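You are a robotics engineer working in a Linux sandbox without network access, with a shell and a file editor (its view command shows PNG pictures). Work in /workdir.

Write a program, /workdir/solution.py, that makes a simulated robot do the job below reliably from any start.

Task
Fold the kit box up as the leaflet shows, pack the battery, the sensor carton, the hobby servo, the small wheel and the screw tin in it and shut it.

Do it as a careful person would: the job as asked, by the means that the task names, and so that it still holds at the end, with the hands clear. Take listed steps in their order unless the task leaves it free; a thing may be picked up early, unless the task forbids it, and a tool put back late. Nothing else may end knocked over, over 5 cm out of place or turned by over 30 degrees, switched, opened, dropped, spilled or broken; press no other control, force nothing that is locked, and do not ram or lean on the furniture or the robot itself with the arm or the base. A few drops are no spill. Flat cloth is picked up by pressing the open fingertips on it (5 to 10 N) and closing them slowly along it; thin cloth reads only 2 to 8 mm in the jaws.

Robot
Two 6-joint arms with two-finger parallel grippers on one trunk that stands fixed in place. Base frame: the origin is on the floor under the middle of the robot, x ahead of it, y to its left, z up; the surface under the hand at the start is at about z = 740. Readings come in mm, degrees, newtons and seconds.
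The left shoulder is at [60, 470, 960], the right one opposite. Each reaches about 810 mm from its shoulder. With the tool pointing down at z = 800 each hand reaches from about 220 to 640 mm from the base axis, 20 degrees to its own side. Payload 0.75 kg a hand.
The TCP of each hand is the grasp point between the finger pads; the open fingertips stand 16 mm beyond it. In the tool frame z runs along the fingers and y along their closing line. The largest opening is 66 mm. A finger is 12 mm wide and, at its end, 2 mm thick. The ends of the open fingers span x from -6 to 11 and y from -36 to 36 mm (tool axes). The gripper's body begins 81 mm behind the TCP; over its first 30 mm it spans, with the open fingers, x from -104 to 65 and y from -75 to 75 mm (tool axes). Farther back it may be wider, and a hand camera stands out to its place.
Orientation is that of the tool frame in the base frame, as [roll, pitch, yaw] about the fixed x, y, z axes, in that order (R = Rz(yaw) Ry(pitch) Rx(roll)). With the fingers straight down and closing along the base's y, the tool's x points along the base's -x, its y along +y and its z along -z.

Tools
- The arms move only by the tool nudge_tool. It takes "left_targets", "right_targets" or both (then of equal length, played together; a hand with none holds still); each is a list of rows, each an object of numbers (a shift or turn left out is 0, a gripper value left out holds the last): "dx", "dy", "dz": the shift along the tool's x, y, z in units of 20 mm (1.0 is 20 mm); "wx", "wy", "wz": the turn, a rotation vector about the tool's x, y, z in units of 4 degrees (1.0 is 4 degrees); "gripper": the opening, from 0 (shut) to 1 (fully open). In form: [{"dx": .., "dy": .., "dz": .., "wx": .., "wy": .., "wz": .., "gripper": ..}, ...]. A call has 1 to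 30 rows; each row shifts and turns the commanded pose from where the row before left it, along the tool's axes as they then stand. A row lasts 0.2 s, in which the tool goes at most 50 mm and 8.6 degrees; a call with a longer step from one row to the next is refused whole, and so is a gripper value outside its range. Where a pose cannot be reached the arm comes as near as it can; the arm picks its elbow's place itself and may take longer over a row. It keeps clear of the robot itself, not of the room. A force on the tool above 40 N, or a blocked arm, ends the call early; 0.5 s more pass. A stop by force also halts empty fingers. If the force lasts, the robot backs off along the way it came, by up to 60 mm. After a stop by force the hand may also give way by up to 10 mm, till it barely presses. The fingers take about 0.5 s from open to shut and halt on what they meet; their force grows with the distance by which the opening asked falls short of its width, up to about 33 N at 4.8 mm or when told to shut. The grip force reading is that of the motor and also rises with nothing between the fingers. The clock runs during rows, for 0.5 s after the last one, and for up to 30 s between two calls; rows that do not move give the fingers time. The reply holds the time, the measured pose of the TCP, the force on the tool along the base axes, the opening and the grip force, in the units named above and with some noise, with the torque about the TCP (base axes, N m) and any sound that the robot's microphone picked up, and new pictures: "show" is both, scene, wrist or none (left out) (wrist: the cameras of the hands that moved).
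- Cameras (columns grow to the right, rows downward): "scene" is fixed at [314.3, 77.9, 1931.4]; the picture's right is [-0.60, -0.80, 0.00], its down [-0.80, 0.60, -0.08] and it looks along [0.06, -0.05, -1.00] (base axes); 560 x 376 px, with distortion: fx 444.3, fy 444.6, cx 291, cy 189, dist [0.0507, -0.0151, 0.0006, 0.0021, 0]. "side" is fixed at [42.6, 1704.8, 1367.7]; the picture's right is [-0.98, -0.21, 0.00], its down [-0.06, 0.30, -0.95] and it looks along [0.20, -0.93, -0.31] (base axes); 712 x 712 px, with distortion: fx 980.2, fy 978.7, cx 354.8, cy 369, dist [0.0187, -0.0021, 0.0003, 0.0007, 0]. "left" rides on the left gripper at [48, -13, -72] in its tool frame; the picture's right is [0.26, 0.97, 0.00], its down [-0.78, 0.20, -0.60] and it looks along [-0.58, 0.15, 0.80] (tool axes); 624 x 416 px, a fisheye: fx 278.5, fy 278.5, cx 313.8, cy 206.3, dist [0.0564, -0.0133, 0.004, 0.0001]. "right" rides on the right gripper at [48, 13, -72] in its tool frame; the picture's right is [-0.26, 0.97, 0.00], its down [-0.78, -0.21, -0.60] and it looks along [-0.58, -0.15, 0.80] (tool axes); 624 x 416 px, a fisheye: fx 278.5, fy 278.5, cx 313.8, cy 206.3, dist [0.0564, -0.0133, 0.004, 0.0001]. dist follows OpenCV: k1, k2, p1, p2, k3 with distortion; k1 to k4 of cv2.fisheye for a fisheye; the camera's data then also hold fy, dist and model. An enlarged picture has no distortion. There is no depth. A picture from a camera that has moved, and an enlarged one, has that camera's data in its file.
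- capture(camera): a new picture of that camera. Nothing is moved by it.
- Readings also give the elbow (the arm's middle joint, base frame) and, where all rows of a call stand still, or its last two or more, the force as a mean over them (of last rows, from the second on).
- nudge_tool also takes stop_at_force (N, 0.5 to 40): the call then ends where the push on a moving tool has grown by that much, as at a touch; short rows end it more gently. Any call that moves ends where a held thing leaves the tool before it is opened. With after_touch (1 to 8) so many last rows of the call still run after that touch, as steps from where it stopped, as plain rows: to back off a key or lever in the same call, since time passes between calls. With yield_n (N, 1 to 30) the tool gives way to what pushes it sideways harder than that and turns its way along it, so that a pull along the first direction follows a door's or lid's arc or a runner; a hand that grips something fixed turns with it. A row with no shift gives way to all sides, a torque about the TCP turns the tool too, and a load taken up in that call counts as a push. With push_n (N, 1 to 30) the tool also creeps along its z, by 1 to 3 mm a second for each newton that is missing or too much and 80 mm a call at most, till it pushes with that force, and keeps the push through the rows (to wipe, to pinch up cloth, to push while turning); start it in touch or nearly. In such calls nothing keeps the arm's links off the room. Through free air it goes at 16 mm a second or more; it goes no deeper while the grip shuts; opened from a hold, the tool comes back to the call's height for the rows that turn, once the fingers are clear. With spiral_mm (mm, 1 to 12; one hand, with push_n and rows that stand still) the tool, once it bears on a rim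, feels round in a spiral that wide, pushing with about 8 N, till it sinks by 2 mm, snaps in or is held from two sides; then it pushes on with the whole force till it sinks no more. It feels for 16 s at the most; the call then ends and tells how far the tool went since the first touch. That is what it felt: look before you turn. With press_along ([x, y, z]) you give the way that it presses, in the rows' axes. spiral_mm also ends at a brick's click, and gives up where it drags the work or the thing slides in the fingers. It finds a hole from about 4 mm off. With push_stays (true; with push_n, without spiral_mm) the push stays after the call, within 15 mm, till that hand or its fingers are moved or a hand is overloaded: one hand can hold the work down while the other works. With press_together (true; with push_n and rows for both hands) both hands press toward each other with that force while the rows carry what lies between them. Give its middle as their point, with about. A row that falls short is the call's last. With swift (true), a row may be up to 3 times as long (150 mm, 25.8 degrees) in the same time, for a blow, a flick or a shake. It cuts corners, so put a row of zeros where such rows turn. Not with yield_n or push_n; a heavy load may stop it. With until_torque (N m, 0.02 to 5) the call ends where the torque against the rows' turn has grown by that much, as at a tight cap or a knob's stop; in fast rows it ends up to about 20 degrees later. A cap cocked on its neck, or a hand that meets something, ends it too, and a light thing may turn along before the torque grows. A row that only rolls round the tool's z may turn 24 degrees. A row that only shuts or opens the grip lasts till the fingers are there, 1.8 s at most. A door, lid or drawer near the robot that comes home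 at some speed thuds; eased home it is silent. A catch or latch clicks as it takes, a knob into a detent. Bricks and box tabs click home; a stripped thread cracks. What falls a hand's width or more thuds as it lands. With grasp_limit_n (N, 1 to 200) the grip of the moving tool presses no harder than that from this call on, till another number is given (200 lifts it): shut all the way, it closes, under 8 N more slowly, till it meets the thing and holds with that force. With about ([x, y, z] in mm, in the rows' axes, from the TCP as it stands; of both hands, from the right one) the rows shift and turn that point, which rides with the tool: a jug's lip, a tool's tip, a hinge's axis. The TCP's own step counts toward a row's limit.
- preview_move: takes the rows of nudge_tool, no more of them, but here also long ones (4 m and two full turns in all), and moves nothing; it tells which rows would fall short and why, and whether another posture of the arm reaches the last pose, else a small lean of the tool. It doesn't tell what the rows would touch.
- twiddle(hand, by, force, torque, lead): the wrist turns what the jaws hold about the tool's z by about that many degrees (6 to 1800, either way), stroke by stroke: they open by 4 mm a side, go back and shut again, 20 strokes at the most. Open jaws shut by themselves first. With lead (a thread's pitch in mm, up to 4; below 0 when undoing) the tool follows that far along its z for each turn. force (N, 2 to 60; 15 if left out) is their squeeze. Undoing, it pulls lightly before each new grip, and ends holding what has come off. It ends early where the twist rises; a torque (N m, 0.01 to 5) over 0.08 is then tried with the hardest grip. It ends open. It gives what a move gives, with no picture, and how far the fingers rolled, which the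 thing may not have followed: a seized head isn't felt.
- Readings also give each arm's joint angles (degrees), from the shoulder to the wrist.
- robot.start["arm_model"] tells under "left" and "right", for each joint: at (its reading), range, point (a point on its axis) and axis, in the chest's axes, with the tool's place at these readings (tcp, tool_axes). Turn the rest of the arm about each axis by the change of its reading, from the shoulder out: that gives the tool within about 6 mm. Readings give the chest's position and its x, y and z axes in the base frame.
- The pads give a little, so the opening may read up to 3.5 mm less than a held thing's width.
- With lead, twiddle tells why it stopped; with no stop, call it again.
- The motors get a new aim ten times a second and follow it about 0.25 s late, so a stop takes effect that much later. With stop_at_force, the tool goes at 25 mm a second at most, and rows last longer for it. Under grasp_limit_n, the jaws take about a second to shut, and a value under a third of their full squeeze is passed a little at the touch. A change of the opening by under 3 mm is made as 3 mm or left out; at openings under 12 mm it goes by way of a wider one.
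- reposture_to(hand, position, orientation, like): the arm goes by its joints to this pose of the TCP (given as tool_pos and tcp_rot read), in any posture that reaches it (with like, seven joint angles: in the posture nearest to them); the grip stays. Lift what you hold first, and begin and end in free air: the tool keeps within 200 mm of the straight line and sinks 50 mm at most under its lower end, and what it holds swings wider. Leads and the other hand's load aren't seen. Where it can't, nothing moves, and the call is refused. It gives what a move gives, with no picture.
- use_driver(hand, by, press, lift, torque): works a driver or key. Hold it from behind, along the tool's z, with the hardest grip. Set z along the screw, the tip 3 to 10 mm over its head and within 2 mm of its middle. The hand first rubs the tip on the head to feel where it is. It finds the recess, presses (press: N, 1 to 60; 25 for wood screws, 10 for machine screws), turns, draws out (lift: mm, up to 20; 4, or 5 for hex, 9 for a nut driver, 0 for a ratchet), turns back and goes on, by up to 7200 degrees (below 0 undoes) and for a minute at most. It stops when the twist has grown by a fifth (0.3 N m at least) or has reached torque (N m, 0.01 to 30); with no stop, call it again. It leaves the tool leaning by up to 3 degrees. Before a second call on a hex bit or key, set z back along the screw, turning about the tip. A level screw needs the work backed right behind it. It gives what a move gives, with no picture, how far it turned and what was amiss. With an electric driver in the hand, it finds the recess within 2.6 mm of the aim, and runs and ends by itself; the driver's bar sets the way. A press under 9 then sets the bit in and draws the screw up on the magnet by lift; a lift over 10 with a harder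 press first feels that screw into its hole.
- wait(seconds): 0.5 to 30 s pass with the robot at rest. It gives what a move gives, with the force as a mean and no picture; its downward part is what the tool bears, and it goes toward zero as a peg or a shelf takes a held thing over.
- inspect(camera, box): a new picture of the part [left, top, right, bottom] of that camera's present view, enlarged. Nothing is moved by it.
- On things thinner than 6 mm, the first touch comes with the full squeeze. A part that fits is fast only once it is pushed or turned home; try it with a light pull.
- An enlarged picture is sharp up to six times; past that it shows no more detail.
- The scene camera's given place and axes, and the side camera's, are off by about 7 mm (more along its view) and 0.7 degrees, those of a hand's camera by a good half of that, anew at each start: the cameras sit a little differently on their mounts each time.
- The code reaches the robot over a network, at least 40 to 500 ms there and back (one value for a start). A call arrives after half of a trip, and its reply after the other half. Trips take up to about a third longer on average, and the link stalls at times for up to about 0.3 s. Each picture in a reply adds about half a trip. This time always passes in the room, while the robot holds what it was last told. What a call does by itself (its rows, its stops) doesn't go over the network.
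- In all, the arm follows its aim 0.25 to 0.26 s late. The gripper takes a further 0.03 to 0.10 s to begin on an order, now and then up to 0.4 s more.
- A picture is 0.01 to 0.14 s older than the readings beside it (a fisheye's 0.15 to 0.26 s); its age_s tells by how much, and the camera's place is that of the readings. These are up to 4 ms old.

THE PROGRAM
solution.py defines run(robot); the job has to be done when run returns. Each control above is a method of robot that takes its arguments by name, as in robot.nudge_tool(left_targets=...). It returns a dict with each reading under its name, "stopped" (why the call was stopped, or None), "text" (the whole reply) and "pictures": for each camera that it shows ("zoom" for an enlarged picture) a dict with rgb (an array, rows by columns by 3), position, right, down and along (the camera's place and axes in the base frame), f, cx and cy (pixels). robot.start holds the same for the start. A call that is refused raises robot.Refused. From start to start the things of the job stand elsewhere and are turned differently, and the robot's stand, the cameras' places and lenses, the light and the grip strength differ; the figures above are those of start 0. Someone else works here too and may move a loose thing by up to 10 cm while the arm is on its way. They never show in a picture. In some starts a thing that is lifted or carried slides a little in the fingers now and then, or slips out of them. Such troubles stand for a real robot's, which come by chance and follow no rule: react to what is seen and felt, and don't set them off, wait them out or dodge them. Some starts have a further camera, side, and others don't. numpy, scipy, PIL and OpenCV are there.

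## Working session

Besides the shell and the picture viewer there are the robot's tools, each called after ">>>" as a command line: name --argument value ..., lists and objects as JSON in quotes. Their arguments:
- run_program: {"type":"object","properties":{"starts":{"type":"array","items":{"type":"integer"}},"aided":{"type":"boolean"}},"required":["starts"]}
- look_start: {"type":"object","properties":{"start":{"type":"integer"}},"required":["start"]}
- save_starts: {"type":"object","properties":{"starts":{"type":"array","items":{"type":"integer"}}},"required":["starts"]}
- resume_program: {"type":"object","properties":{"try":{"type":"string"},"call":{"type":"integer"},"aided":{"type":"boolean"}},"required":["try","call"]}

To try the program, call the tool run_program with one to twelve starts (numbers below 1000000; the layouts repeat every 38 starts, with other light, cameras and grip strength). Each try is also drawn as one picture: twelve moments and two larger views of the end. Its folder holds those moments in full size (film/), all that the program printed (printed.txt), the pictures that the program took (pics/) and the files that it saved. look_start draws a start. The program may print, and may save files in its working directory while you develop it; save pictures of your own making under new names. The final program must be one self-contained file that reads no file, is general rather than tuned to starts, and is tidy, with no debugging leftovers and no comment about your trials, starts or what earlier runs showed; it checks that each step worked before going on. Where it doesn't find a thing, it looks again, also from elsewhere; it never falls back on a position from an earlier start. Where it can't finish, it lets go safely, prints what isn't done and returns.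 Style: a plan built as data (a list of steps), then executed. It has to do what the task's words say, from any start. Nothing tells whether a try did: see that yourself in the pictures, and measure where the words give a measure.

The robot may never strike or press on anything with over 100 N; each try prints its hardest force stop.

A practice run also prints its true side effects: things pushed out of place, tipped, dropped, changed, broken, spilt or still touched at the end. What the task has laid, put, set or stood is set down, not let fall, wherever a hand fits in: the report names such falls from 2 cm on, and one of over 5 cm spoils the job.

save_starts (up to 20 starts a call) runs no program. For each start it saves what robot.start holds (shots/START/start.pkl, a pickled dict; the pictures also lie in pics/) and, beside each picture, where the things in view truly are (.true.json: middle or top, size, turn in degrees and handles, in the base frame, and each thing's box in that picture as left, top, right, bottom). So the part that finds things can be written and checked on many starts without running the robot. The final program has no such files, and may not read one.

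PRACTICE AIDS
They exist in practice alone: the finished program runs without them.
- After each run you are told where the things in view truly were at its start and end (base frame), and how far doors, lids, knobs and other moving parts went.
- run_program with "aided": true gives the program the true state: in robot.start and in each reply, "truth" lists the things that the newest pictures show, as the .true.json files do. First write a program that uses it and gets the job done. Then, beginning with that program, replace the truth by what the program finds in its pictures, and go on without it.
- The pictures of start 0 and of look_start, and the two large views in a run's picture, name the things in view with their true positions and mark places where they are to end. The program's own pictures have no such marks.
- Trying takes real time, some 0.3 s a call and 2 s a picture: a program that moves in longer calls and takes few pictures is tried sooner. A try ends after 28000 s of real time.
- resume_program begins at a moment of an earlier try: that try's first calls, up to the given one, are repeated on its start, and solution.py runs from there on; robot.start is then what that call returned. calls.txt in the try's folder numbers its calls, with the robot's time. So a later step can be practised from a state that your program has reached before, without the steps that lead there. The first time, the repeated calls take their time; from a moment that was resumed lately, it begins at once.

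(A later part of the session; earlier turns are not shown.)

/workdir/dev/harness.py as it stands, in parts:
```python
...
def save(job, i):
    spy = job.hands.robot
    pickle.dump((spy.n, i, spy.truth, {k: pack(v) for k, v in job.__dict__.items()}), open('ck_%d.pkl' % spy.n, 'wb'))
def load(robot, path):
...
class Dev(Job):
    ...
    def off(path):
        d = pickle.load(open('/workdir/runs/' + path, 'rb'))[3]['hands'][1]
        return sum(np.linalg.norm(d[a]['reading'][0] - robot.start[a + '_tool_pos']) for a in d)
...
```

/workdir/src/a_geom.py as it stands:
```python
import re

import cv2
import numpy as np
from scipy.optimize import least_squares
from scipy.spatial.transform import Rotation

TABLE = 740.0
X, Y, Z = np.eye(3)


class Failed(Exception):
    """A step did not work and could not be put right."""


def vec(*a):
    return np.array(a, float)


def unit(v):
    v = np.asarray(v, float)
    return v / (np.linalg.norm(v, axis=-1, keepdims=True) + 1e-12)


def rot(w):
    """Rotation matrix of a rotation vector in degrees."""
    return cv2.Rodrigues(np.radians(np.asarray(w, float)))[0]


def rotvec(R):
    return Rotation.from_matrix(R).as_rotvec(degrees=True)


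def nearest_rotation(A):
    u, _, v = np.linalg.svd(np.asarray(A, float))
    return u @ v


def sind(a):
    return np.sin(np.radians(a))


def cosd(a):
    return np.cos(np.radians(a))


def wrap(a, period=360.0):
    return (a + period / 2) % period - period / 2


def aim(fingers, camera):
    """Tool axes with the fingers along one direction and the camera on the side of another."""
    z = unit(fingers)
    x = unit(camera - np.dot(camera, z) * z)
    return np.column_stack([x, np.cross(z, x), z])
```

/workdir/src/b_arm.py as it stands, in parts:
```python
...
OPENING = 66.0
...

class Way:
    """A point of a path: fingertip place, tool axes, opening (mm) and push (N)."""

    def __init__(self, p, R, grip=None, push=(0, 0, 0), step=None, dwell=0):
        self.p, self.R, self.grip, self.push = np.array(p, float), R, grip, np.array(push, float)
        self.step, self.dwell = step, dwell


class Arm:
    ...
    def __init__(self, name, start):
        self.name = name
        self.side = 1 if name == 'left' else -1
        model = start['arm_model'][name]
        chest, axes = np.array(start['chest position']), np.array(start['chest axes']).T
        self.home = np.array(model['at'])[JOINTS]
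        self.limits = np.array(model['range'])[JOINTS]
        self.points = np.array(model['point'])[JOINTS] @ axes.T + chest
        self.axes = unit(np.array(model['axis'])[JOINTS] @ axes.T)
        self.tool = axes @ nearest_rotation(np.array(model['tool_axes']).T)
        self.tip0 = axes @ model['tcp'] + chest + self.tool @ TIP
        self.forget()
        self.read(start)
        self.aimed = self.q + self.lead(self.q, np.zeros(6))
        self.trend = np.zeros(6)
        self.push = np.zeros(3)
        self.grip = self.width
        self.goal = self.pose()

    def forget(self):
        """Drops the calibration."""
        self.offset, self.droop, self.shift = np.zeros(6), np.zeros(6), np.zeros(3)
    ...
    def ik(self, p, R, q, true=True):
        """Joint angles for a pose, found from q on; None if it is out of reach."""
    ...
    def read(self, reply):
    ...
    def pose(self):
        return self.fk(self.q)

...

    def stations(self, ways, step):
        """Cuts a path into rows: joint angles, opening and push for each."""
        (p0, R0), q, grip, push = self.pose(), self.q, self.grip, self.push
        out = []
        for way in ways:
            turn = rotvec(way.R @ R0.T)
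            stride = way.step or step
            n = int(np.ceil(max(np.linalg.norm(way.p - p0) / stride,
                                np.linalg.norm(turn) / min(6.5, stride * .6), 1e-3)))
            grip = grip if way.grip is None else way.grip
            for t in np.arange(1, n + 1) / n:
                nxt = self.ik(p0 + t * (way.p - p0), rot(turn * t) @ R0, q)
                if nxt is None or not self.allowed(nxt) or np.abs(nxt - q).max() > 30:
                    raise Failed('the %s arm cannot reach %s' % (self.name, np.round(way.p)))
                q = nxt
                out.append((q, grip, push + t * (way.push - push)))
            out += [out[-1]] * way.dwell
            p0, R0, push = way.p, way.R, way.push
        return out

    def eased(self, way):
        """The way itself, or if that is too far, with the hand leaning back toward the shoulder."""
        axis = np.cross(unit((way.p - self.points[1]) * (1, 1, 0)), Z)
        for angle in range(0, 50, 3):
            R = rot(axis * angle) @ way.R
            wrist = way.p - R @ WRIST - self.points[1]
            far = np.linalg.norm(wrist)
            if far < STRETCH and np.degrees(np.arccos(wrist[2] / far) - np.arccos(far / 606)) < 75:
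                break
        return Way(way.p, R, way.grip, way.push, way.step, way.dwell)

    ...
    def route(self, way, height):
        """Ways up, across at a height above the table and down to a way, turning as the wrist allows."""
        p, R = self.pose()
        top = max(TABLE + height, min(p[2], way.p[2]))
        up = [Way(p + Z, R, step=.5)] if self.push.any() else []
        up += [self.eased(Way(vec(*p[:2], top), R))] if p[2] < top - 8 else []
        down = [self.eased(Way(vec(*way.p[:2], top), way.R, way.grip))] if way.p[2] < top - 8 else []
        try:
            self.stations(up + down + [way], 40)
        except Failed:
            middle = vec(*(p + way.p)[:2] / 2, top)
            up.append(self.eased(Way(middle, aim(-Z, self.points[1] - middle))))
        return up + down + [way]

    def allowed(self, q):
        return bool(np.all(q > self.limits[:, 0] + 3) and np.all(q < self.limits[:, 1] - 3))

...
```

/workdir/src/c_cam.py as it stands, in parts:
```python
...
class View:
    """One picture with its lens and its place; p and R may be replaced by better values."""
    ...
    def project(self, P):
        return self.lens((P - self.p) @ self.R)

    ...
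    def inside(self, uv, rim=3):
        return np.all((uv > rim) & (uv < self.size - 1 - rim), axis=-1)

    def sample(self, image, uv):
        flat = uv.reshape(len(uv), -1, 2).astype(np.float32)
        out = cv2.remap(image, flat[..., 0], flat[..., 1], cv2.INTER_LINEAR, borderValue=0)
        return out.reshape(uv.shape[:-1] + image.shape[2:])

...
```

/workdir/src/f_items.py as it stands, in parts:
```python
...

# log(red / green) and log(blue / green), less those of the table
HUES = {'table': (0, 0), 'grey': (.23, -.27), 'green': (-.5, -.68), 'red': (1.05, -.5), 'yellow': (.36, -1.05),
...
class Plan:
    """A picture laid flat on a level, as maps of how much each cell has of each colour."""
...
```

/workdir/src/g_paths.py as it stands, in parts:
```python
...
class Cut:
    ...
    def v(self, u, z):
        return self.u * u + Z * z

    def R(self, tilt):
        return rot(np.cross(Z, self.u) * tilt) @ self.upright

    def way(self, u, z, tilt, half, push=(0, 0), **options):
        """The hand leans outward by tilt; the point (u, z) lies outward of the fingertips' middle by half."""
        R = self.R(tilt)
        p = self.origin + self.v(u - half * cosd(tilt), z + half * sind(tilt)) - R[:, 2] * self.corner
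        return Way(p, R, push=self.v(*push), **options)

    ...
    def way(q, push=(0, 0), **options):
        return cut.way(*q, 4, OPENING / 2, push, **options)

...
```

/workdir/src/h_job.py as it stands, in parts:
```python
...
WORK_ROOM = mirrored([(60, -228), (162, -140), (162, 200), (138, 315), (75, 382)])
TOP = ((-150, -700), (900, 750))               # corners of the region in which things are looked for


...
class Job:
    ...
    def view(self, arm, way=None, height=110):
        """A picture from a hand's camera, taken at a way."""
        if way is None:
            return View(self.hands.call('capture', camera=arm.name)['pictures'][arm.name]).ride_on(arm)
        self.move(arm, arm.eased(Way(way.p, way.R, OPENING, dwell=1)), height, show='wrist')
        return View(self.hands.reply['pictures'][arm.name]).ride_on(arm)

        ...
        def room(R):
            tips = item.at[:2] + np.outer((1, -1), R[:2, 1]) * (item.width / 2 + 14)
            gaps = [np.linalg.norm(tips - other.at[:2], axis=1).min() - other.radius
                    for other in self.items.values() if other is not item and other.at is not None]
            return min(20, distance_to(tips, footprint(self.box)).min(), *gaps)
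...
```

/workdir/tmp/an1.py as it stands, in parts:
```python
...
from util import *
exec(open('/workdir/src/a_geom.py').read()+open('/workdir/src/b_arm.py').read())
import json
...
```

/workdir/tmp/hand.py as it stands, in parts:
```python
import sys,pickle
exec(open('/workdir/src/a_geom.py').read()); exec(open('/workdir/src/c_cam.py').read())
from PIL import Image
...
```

View /workdir/tmp/a.png

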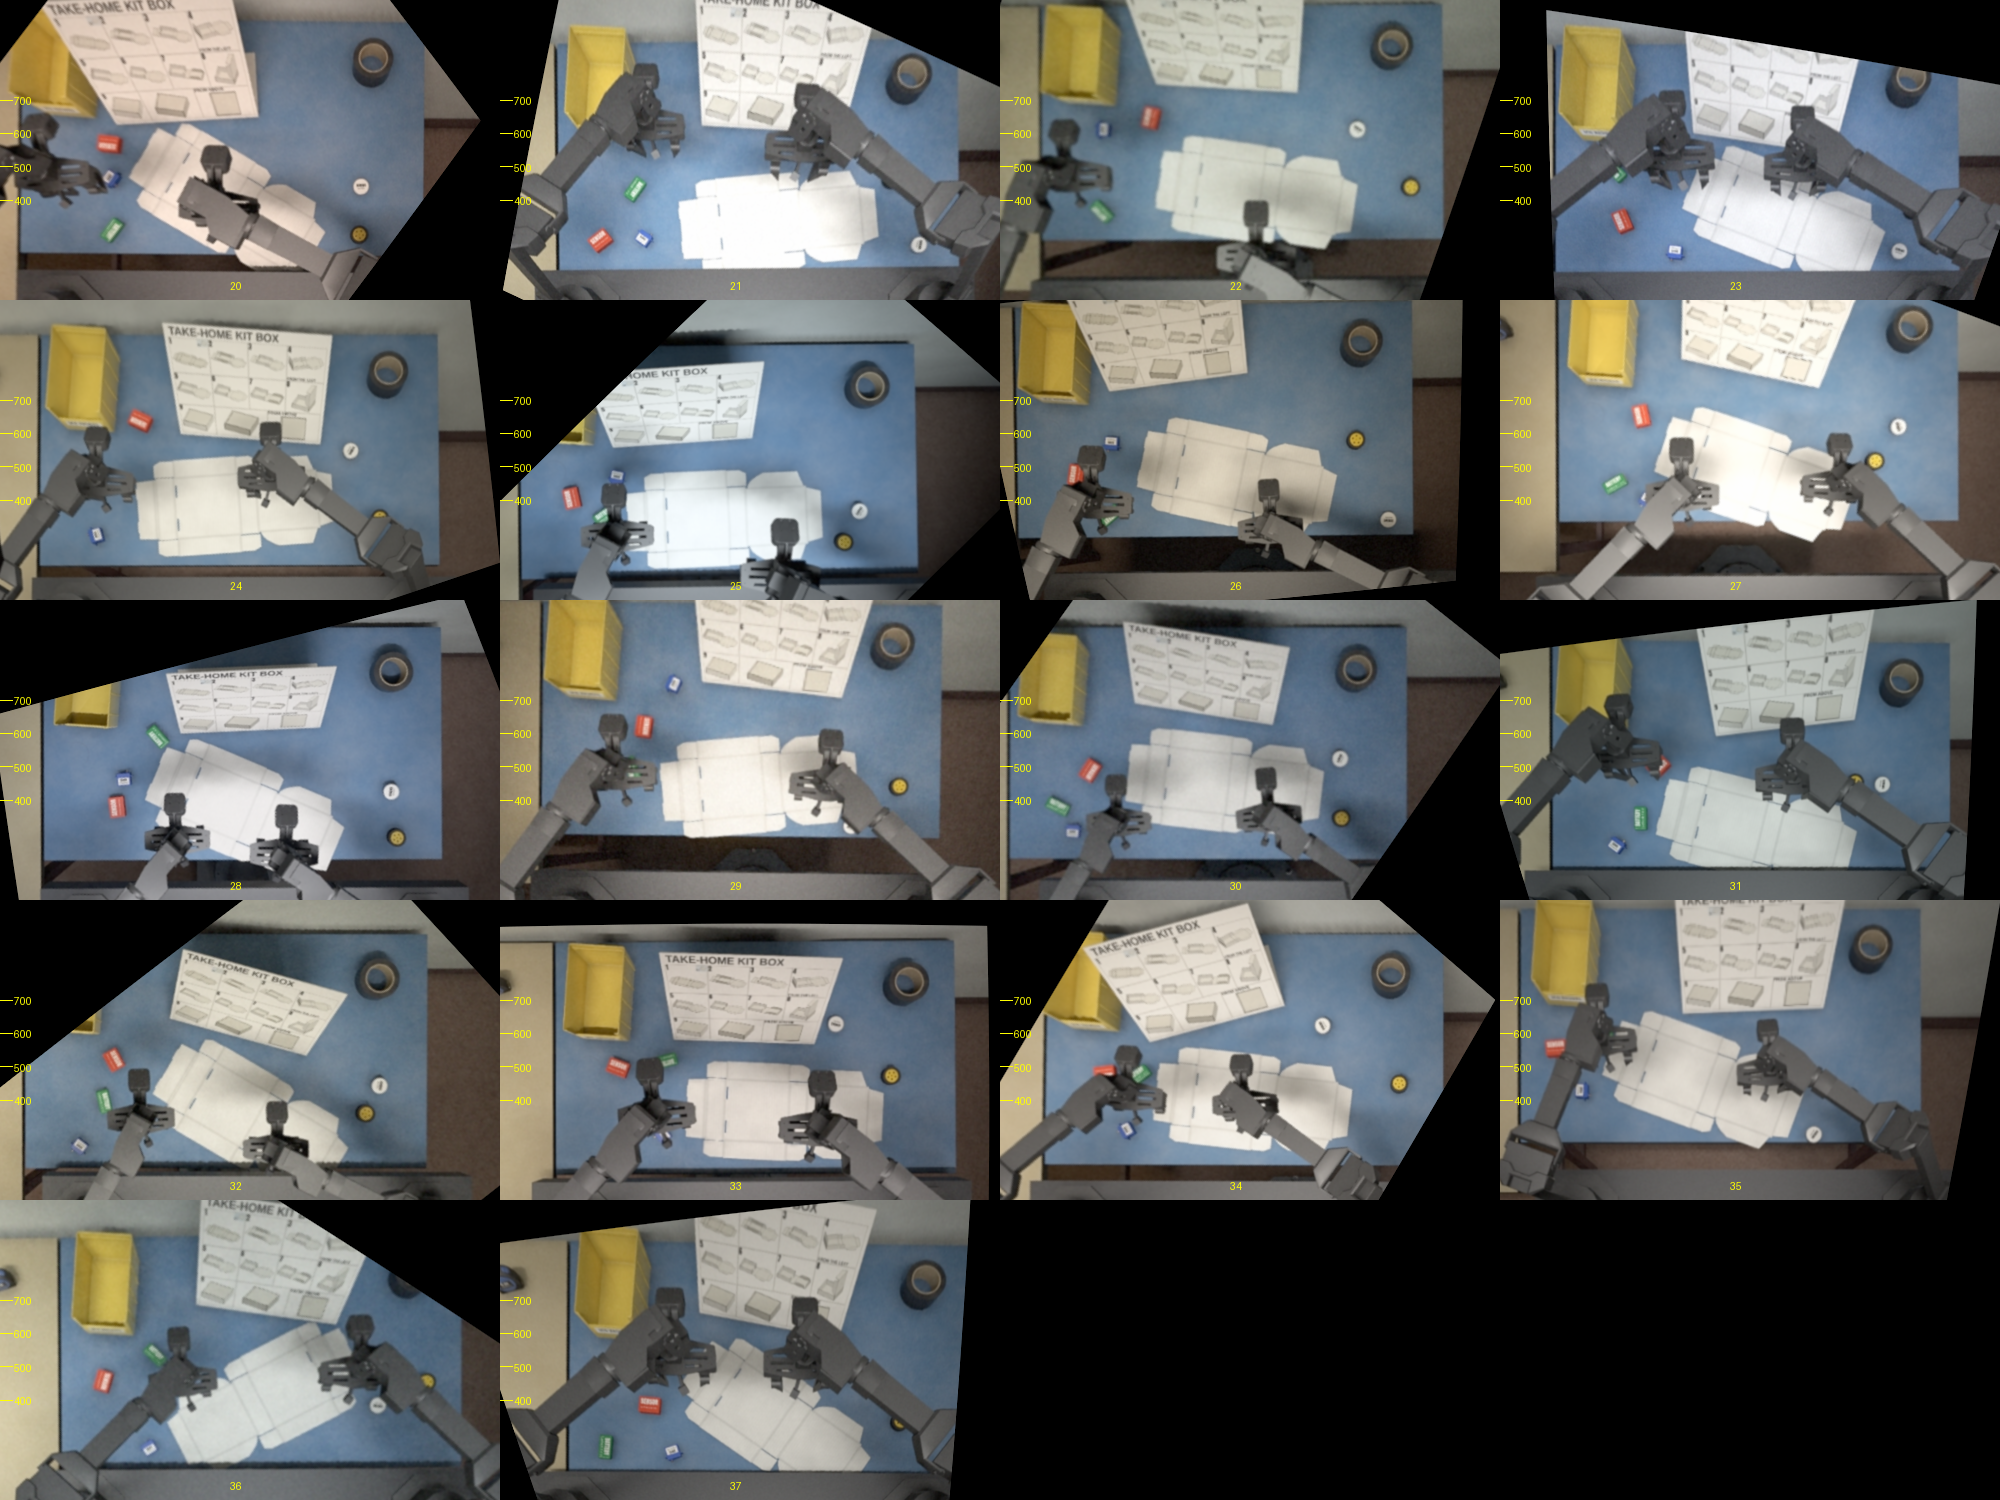

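```bash
cd /workdir && cat > tmp/stand.py <<'E'
exec(open('/workdir/dev/off.py').read())
from PIL import Image, ImageDraw
from scipy.optimize import minimize
for i in (4,5,8,10,12,16,24,30,32,33):
    st=pickle.load(open(f'/workdir/shots/{i}/start.pkl','rb')); v=View(st['pictures']['scene'])
    g=cv2.GaussianBlur(v.rgb[...,0],(0,0),1.)
    tab=cv2.GaussianBlur((v.blueness>np.percentile(v.blueness,70)*.6).astype('f4'),(0,0),1.5)
    def pts(x,y,yaw,th,L,d):
        e=[(0-d,b) for b in np.linspace(-200,200,20)]+[(a,s*(210+d)) for a in np.linspace(10,L-10,14) for s in (1,-1)]+[(L+d,b) for b in np.linspace(-200,200,20)]
        e=np.array(e); return np.c_[e[:,0]*cosd(th),e[:,1],e[:,0]*sind(th)]@rot(Z*yaw).T+(x,y,TABLE)
    def sc(p,d=5,im=g): return -np.mean(np.clip(v.sample(im,v.project(pts(*p,-d)))-v.sample(im,v.project(pts(*p,d))),-5,30))
    best=min(((x,y,yaw,63,297) for x in range(530,740,12) for y in range(-60,240,12) for yaw in range(-18,19,4)),key=lambda p:sc(p,14))
    r=minimize(sc,best,args=(10,),method='Powell'); r=minimize(sc,r.x,args=(4,),method='Powell'); print(i,r.x,r.fun)
E
python3 tmp/stand.py
```

```text
4 [650.3 -54.6  11.6  57.2 298.9] -16.956945
5 [634.3  62.4   3.   58.2 292.7] -30.0
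8 [673.2  -2.6 -13.6  59.5 297.6] -30.0
10 [601.1 139.4  -5.6  58.9 304.6] -28.553488
12 [622.2 -47.1 -16.8  60.6 310.6] -28.722097
16 [658.8 -10.1  16.2  60.3 297.4] -30.0
24 [584.2   0.7  -4.7  63.2 312. ] -28.79885
30 [656.4 139.7  -9.   59.  299. ] -30.0
32 [588.9  33.3 -14.3  63.  296. ] -25.342207
33 [575.4  16.5  -1.1  63.1 292.1] -26.020817
```

```bash
cd /workdir && python3 - <<'E'
import re
def sub(f,a,b,n=1):
    s=open(f).read(); assert s.count(a)>=1,(f,a); open(f,'w').write(s.replace(a,b) if n==0 else s.replace(a,b,n))
sub('src/a_geom.py','from scipy.spatial.transform','from scipy.spatial import ConvexHull\nfrom scipy.spatial.transform')
sub('src/a_geom.py','def aim(','''def lattice(*axes):
    """All points with these coordinates."""
    return np.stack(np.meshgrid(*axes, indexing='ij'), -1).reshape(-1, len(axes)).astype(float)


def aim(''')
sub('src/b_arm.py','''

class Way:''','''FINGER = np.vstack([lattice((-5, 5), (3,), (0,)), lattice((-26, 25), (5, 26), (-55,))])
PALM = np.vstack([lattice((-38, 28), range(-75, 76, 25), (-88, -120)), lattice((62,), (-26, 26), (-84, -114)),
                  lattice((-118, -90, -62), (-22, 22), (-108, -132, -156)),
                  lattice((-42, 30), (-30, 30), (-160, -200, -240))])
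BERTH = 15.0                                   # what a hand keeps from the furniture where it has a choice


def gap(obstacles, P):
    """How far points lie outside convex bodies, each given by the planes of its faces."""
    return np.min([np.full(len(P), 1e3)] + [(P @ faces[:, :3].T + faces[:, 3]).max(1) for faces in obstacles], 0)


class Way:''')
sub('src/b_arm.py','''        self.goal = self.pose()

''','''        self.goal = self.pose()
        self.obstacles = []

''')
sub('src/b_arm.py','''    def stations(self, ways, step):
        """Cuts a path into rows: joint angles, opening and push for each."""
        (p0, R0), q, grip, push = self.pose(), self.q, self.grip, self.push
        out = []
''','''    def room(self, p, R, opening):
        """How far the hand keeps from the furniture at a pose."""
        finger = FINGER + Y * opening / 2
        return gap(self.obstacles, p + np.vstack([PALM, finger, finger * (1, -1, 1)]) @ R.T).min()

    def stations(self, ways, step, berth=-3.):
        """Cuts a path into rows: joint angles, opening and push for each."""
        (p0, R0), q, grip, push = self.pose(), self.q, self.grip, self.push
        out, berth = [], min(berth, self.room(p0, R0, OPENING) - 3)
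''')
sub('src/b_arm.py','''                nxt = self.ik(p0 + t * (way.p - p0), rot(turn * t) @ R0, q)
''','''                p, R = p0 + t * (way.p - p0), rot(turn * t) @ R0
                if self.room(p, R, grip) < berth:
                    raise Failed('the %s hand has no room on its way to %s' % (self.name, np.round(way.p)))
                nxt = self.ik(p, R, q)
''')
sub('src/b_arm.py','''    def eased(self, way):''','''    def fits(self, ways, berth=-3.):
        try:
            return bool(self.stations(ways, 25, berth))
        except Failed:
            return False

    def eased(self, way):''')
s=open('src/b_arm.py').read()
a=s.index("        try:\n            self.stations(up + down"); b=s.index("    def allowed")
s=s[:a]+'''        ends, middle = [vec(min(x, 400), y, top) for x, y, _ in (p, way.p)], vec(*(p + way.p)[:2] / 2, top)
        turning, back = (self.eased(Way(a, aim(-Z, self.points[1] - a))) for a in (middle, np.mean(ends, 0)))
        leave, enter = self.eased(Way(ends[0], R)), self.eased(Way(ends[1], way.R, way.grip))
        for berth in (min(BERTH, self.room(way.p, way.R, OPENING) - 3), -3):
            for via in ([], [turning], [leave, enter], [leave, back, enter]):
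                if self.fits(up + via + down + [way], berth):
                    return up + via + down + [way]
        return up + down + [way]

'''+s[b:]
s=s.replace('"""Ways up, across at a height above the table and down to a way, turning as the wrist allows."""','"""Ways up, across at a height above the table and down to a way, as the wrist and the furniture allow."""')
open('src/b_arm.py','w').write(s)
open('src/f_items.py','a').write('''

def find_stand(view):
    """The corners of the leaflet's stand, a white board that leans back at 60 degrees; none if it does not show."""
    def board(up, across, yaw):
        return np.c_[up * cosd(60), across, up * sind(60)] @ rot(Z * yaw).T

    def contrast(places, yaw, inset):
        rim = [np.r_[lattice((d,), np.linspace(-200, 200, 14)), lattice(np.linspace(20, 200, 7), (d - 210, 210 - d))]
               for d in (inset, -inset)]
        inner, outer = (view.project(places[:, None] + board(*points.T, yaw)) for points in rim)
        step = np.log((view.sample(view.red, inner) + 9) / (view.sample(view.red, outer) + 9))
        return (np.clip(step, -.1, .4) / .4 * view.inside(inner) * view.inside(outer)).mean(1)

    foot, yaw = vec(660, 50, TABLE), 0
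    for cell, nx, ny, turns in ((14, 14, 25, np.arange(-28, 29, 4)), (3, 6, 6, np.arange(-5, 5.1, 1))):
        places = foot + cell * lattice(range(-nx, nx + 1), range(-ny, ny + 1), (0,))
        scores = np.array([contrast(places, yaw + turn, cell + 1) for turn in turns])
        i, j = np.unravel_index(scores.argmax(), scores.shape)
        foot, yaw = places[j], yaw + turns[i]
    corners = board(*lattice((0, 306), (-210, 210)).T, yaw)
    return foot + np.r_[corners, lattice((195,), (-210, 210), (0,)) @ rot(Z * yaw).T] if scores.max() > .3 else None


def find_bin(yellow):
    """The corners of the parts bin, from the cells of TOP that show its yellow; none if it does not show."""
    _, labels, stats, _ = cv2.connectedComponentsWithStats(np.uint8(yellow))
    if len(stats) < 2 or stats[1:, 4].max() < 25:
        return None
    cells = np.argwhere(labels == 1 + stats[1:, 4].argmax()) * 10. + TOP[0]
    return np.vstack([np.c_[cells, np.full(len(cells), TABLE)] + d for d in lattice((-5, 100), (-5, 5), (0, 128))])
''')
sub('src/f_items.py','# log(red','TOP = ((-150, -700), (900, 750))               # corners of the region in which things are looked for\n# log(red')
sub('src/h_job.py','TOP = ((-150, -700), (900, 750))               # corners of the region in which things are looked for\n','')
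E
cat > tmp/st2.py <<'E'
exec(open('/workdir/dev/off.py').read())
from PIL import Image, ImageDraw
tiles=[]
for i in range(38):
    st=pickle.load(open(f'/workdir/shots/{i}/start.pkl','rb')); v=View(st['pictures']['scene']); t=time.time()
    c=find_stand(v); t=time.time()-t; pl=Plan(v,*TOP,10.,0); b=find_bin(pl.maps['yellow']>.6)
    xs=np.flatnonzero((pl.maps['table']>.6)[:,20:-20].sum(1)>12)
    print(i,None if c is None else c[:2,:2].round().tolist(),'edge',xs[0]*10-150,'bin',None if b is None else b.min(0)[:2],'%.1fs'%t)
    im=Image.fromarray((255*(v.rgb/255)**.7).astype('u1')); d=ImageDraw.Draw(im)
    if c is not None: d.line([tuple(u) for u in v.project(c[[0,1,3,2,0]])],fill='red')
    if b is not None:
        h=cv2.convexHull(np.float32(b[:,:2]).copy())[:,0]; d.polygon([tuple(u) for u in v.project(np.c_[h,np.full(len(h),TABLE)])],outline='magenta')
    d.text((5,5),str(i),fill='yellow'); tiles.append(im.resize((330,220)))
out=Image.new('RGB',(330*6,220*7))
for k,t in enumerate(tiles): out.paste(t,((k%6)*330,(k//6)*220))
out.save('/workdir/tmp/a.png')
E
python3 tmp/st2.py
```

```text
0 [[577.0, -172.0], [693.0, 232.0]] edge 220 bin [625. 355.] 0.2s
1 [[560.0, -160.0], [552.0, 260.0]] edge 160 bin [585. 435.] 0.1s
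2 [[591.0, -282.0], [599.0, 138.0]] edge 230 bin [645. 355.] 0.1s
3 [[673.0, -188.0], [681.0, 232.0]] edge 270 bin [675. 355.] 0.1s
4 [[701.0, -317.0], [613.0, 93.0]] edge 230 bin [645. 335.] 0.1s
5 [[646.0, -149.0], [624.0, 271.0]] edge 180 bin [575. 405.] 0.1s
6 [[651.0, -59.0], [557.0, 351.0]] edge 210 bin [595. 505.] 0.1s
7 [[555.0, -140.0], [585.0, 278.0]] edge 210 bin [635. 465.] 0.1s
8 [[617.0, -202.0], [719.0, 206.0]] edge 260 bin [675. 345.] 0.1s
9 [[707.0, -256.0], [619.0, 154.0]] edge 220 bin [635. 455.] 0.1s
10 [[579.0, -69.0], [623.0, 349.0]] edge 190 bin [605. 405.] 0.1s
11 [[668.0, -76.0], [574.0, 334.0]] edge 190 bin [585. 455.] 0.1s
12 [[553.0, -243.0], [683.0, 157.0]] edge 200 bin [595. 375.] 0.1s
13 [[669.0, -312.0], [561.0, 94.0]] edge 160 bin [585. 405.] 0.1s
14 [[698.0, -330.0], [618.0, 82.0]] edge 220 bin [625. 305.] 0.1s
15 [[534.0, -129.0], [556.0, 291.0]] edge 190 bin [605. 485.] 0.1s
16 [[712.0, -213.0], [596.0, 191.0]] edge 270 bin [675. 385.] 0.1s
17 [[658.0, -147.0], [628.0, 271.0]] edge 200 bin [615. 475.] 0.1s
18 [[628.0, -317.0], [614.0, 103.0]] edge 230 bin [635. 335.] 0.1s
19 [[731.0, -209.0], [695.0, 209.0]] edge 270 bin [675. 395.] 0.1s
20 [[652.0, -22.0], [622.0, 396.0]] edge 240 bin [655. 465.] 0.1s
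21 [[594.0, -274.0], [624.0, 144.0]] edge 200 bin [625. 355.] 0.1s
22 [[725.0, -140.0], [747.0, 280.0]] edge 280 bin [695. 405.] 0.1s
23 [[534.0, -243.0], [600.0, 171.0]] edge 190 bin [585. 355.] 0.1s
24 [[566.0, -212.0], [596.0, 206.0]] edge 210 bin [615. 395.] 0.1s
25 [[585.0, -7.0], [555.0, 411.0]] edge 160 bin None 0.1s
26 [[779.0, 8.0], [727.0, 424.0]] edge 200 bin [695. 485.] 0.1s
27 [[734.0, -205.0], [822.0, 205.0]] edge 340 bin [745. 355.] 0.1s
28 [[617.0, -211.0], [603.0, 209.0]] edge 150 bin [615. 405.] 0.1s
29 [[704.0, -273.0], [756.0, 143.0]] edge 290 bin [705. 395.] 0.1s
30 [[624.0, -70.0], [690.0, 344.0]] edge 180 bin [635. 495.] 0.1s
31 [[644.0, -312.0], [592.0, 104.0]] edge 200 bin [635. 355.] 0.1s
32 [[536.0, -167.0], [644.0, 239.0]] edge 200 bin None 0.1s
33 [[566.0, -191.0], [580.0, 229.0]] edge 190 bin [585. 355.] 0.1s
34 [[680.0, -105.0], [572.0, 301.0]] edge 210 bin [615. 395.] 0.1s
35 [[672.0, -216.0], [664.0, 204.0]] edge 280 bin [705. 465.] 0.1s
36 [[624.0, -252.0], [690.0, 162.0]] edge 200 bin [605. 345.] 0.1s
37 [[590.0, -266.0], [656.0, 148.0]] edge 190 bin [595. 305.] 0.1s
```

View /workdir/tmp/a.png

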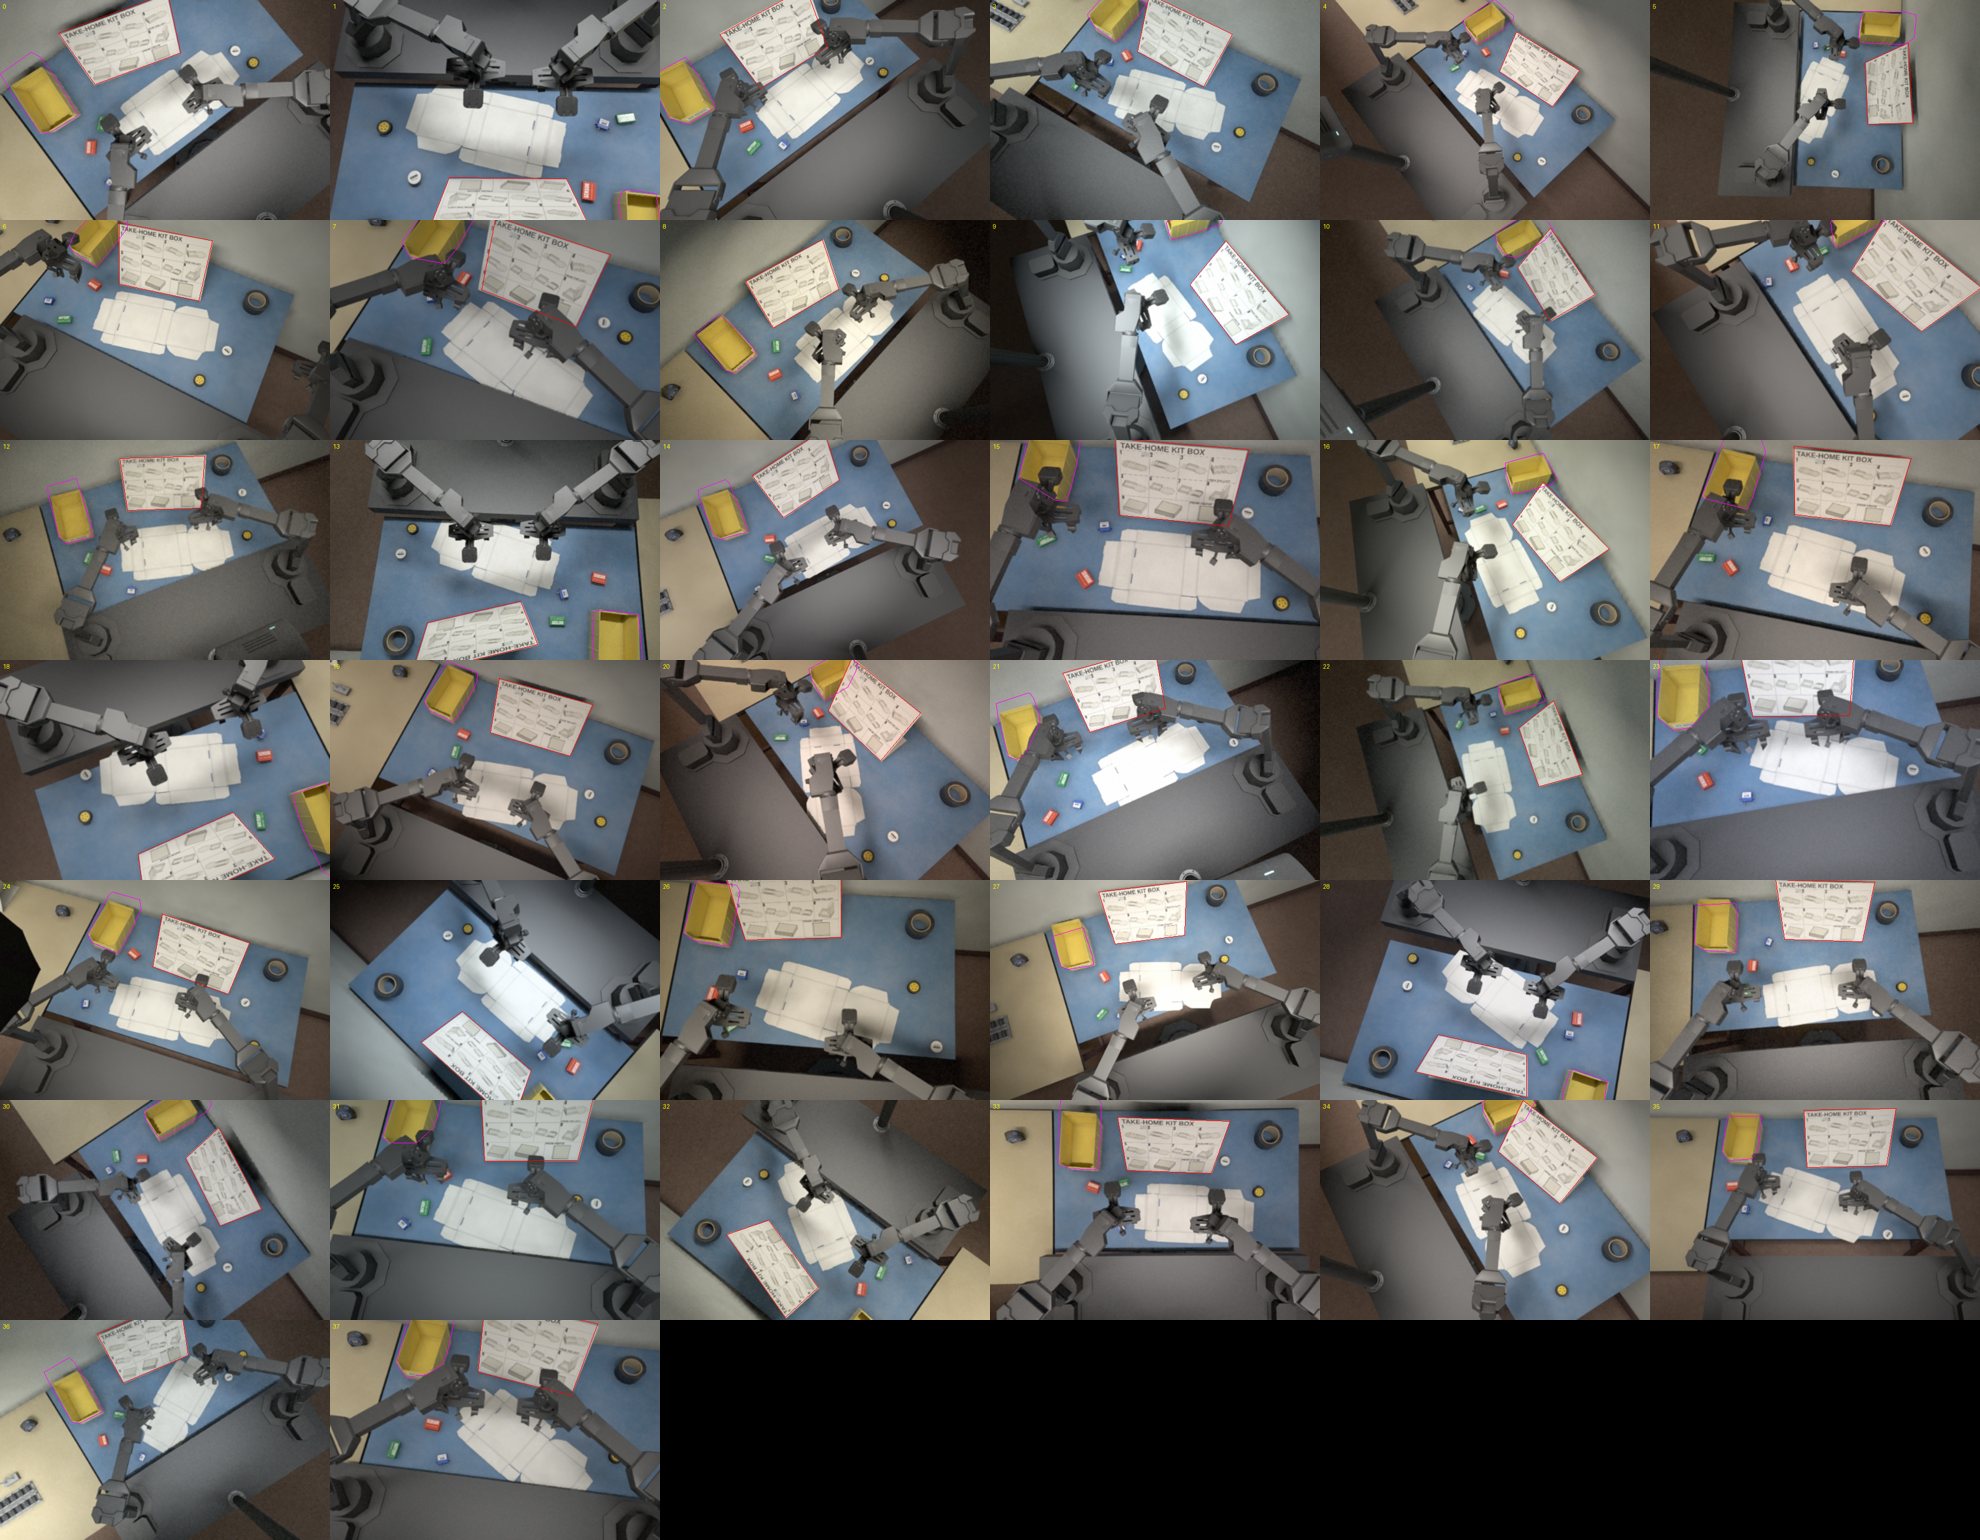

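```bash
cd /workdir && cat > tmp/st3.py <<'E'
exec(open('/workdir/dev/off.py').read())
o=[]
for i in range(38):
    st=pickle.load(open(f'/workdir/shots/{i}/start.pkl','rb')); v=View(st['pictures']['scene'])
    pl=Plan(v,*TOP,10.,0); n=(pl.maps['table']>.6).sum(1)
    e=np.flatnonzero(n[:60]<20).max()+1
    print(i,e*10-150,n[e-5:e+4], end=' | ' if i%2==0 else '\n')
E
python3 tmp/st3.py; python3 -c "
import pickle
s=pickle.load(open('/workdir/shots/0/start.pkl','rb')); print(s['arm_model']['left']['range'], s['arm_model']['left']['at'])"
```

```text
0 220 [ 0  0  0  0  0 40 66 86 86] | 1 210 [42 46  0  0 14 85 92 86 75]
2 230 [  0   0   0   0   0  56 120 119 116] | 3 270 [ 0  0  0  0  0 87 93 95 91]
4 230 [  0   0   0   0   0  58 103 103 103] | 5 180 [ 0  0  0  3  2 75 80 77 73]
6 200 [  0   0   0   0   6  30 120 121 120] | 7 210 [ 0  0  0  2  4 55 71 67 60]
8 260 [ 0  0  0  0  0 89 90 59 53] | 9 220 [ 3  6  8  8  4 32 98 99 96]
10 190 [ 0  0  0  0  6 94 90 85 81] | 11 190 [ 0  0  0  0 12 93 91 89 87]
12 200 [ 0  0  0  0  0 42 91 85 71] | 13 190 [ 0 12 33  5  0 36 65 64 56]
14 220 [ 0  0  0  0  0 31 53 54 54] | 15 190 [  0   0   0   0  13 111 113  88  70]
16 420 [29 27 27 23 19 25 29 39 43] | 17 200 [ 0  0  0 10 14 97 98 96 93]
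18 230 [ 0  0  0  0  0 37 63 64 62] | 19 270 [ 0  0  0  0  0 54 75 68 58]
20 240 [ 0  0  0  0  0 33 70 77 76] | 21 200 [ 0  0  0  0  7 82 89 78 68]
22 280 [ 0  0  0  0  0 39 83 75 67] | 23 190 [ 0  0  0  0  0 99 94 88 84]
24 210 [  0   0   0   0   0 102 101 101  83] | 25 180 [ 0 12  9 30 11 43 84 63 61]
26 290 [ 5  1  0  0  0 50 84 84 79] | 27 340 [ 0  0  0  0  0 40 56 52 47]
28 220 [ 1  1  3  1  3 40 79 77 69] | 29 290 [ 0  0  0  0  0 38 75 65 62]
30 220 [ 9 14 11 10  8 29 87 87 87] | 31 200 [ 0  0  0  0  1 63 60 57 53]
32 200 [ 0  0  0 10  2 29 75 74 73] | 33 190 [ 0  0 12  0  0 51 84 85 76]
34 210 [ 0  0  0  0  0 88 90 91 90] | 35 280 [ 0  0  0  0  0 78 69 66 61]
36 200 [ 0  0  0  0  0 49 91 90 87] | 37 190 [ 0  0  0  0  0 80 77 71 67]
[[-175.0, 175.0], [-104.0, 70.0], [0.0, 0.0], [2.0, 178.0], [-175.0, 175.0], [-105.0, 126.0], [-175.0, 175.0]] [41.08, 9.07, 0.0, 82.03, 0.09, 89.82, 40.92]
```

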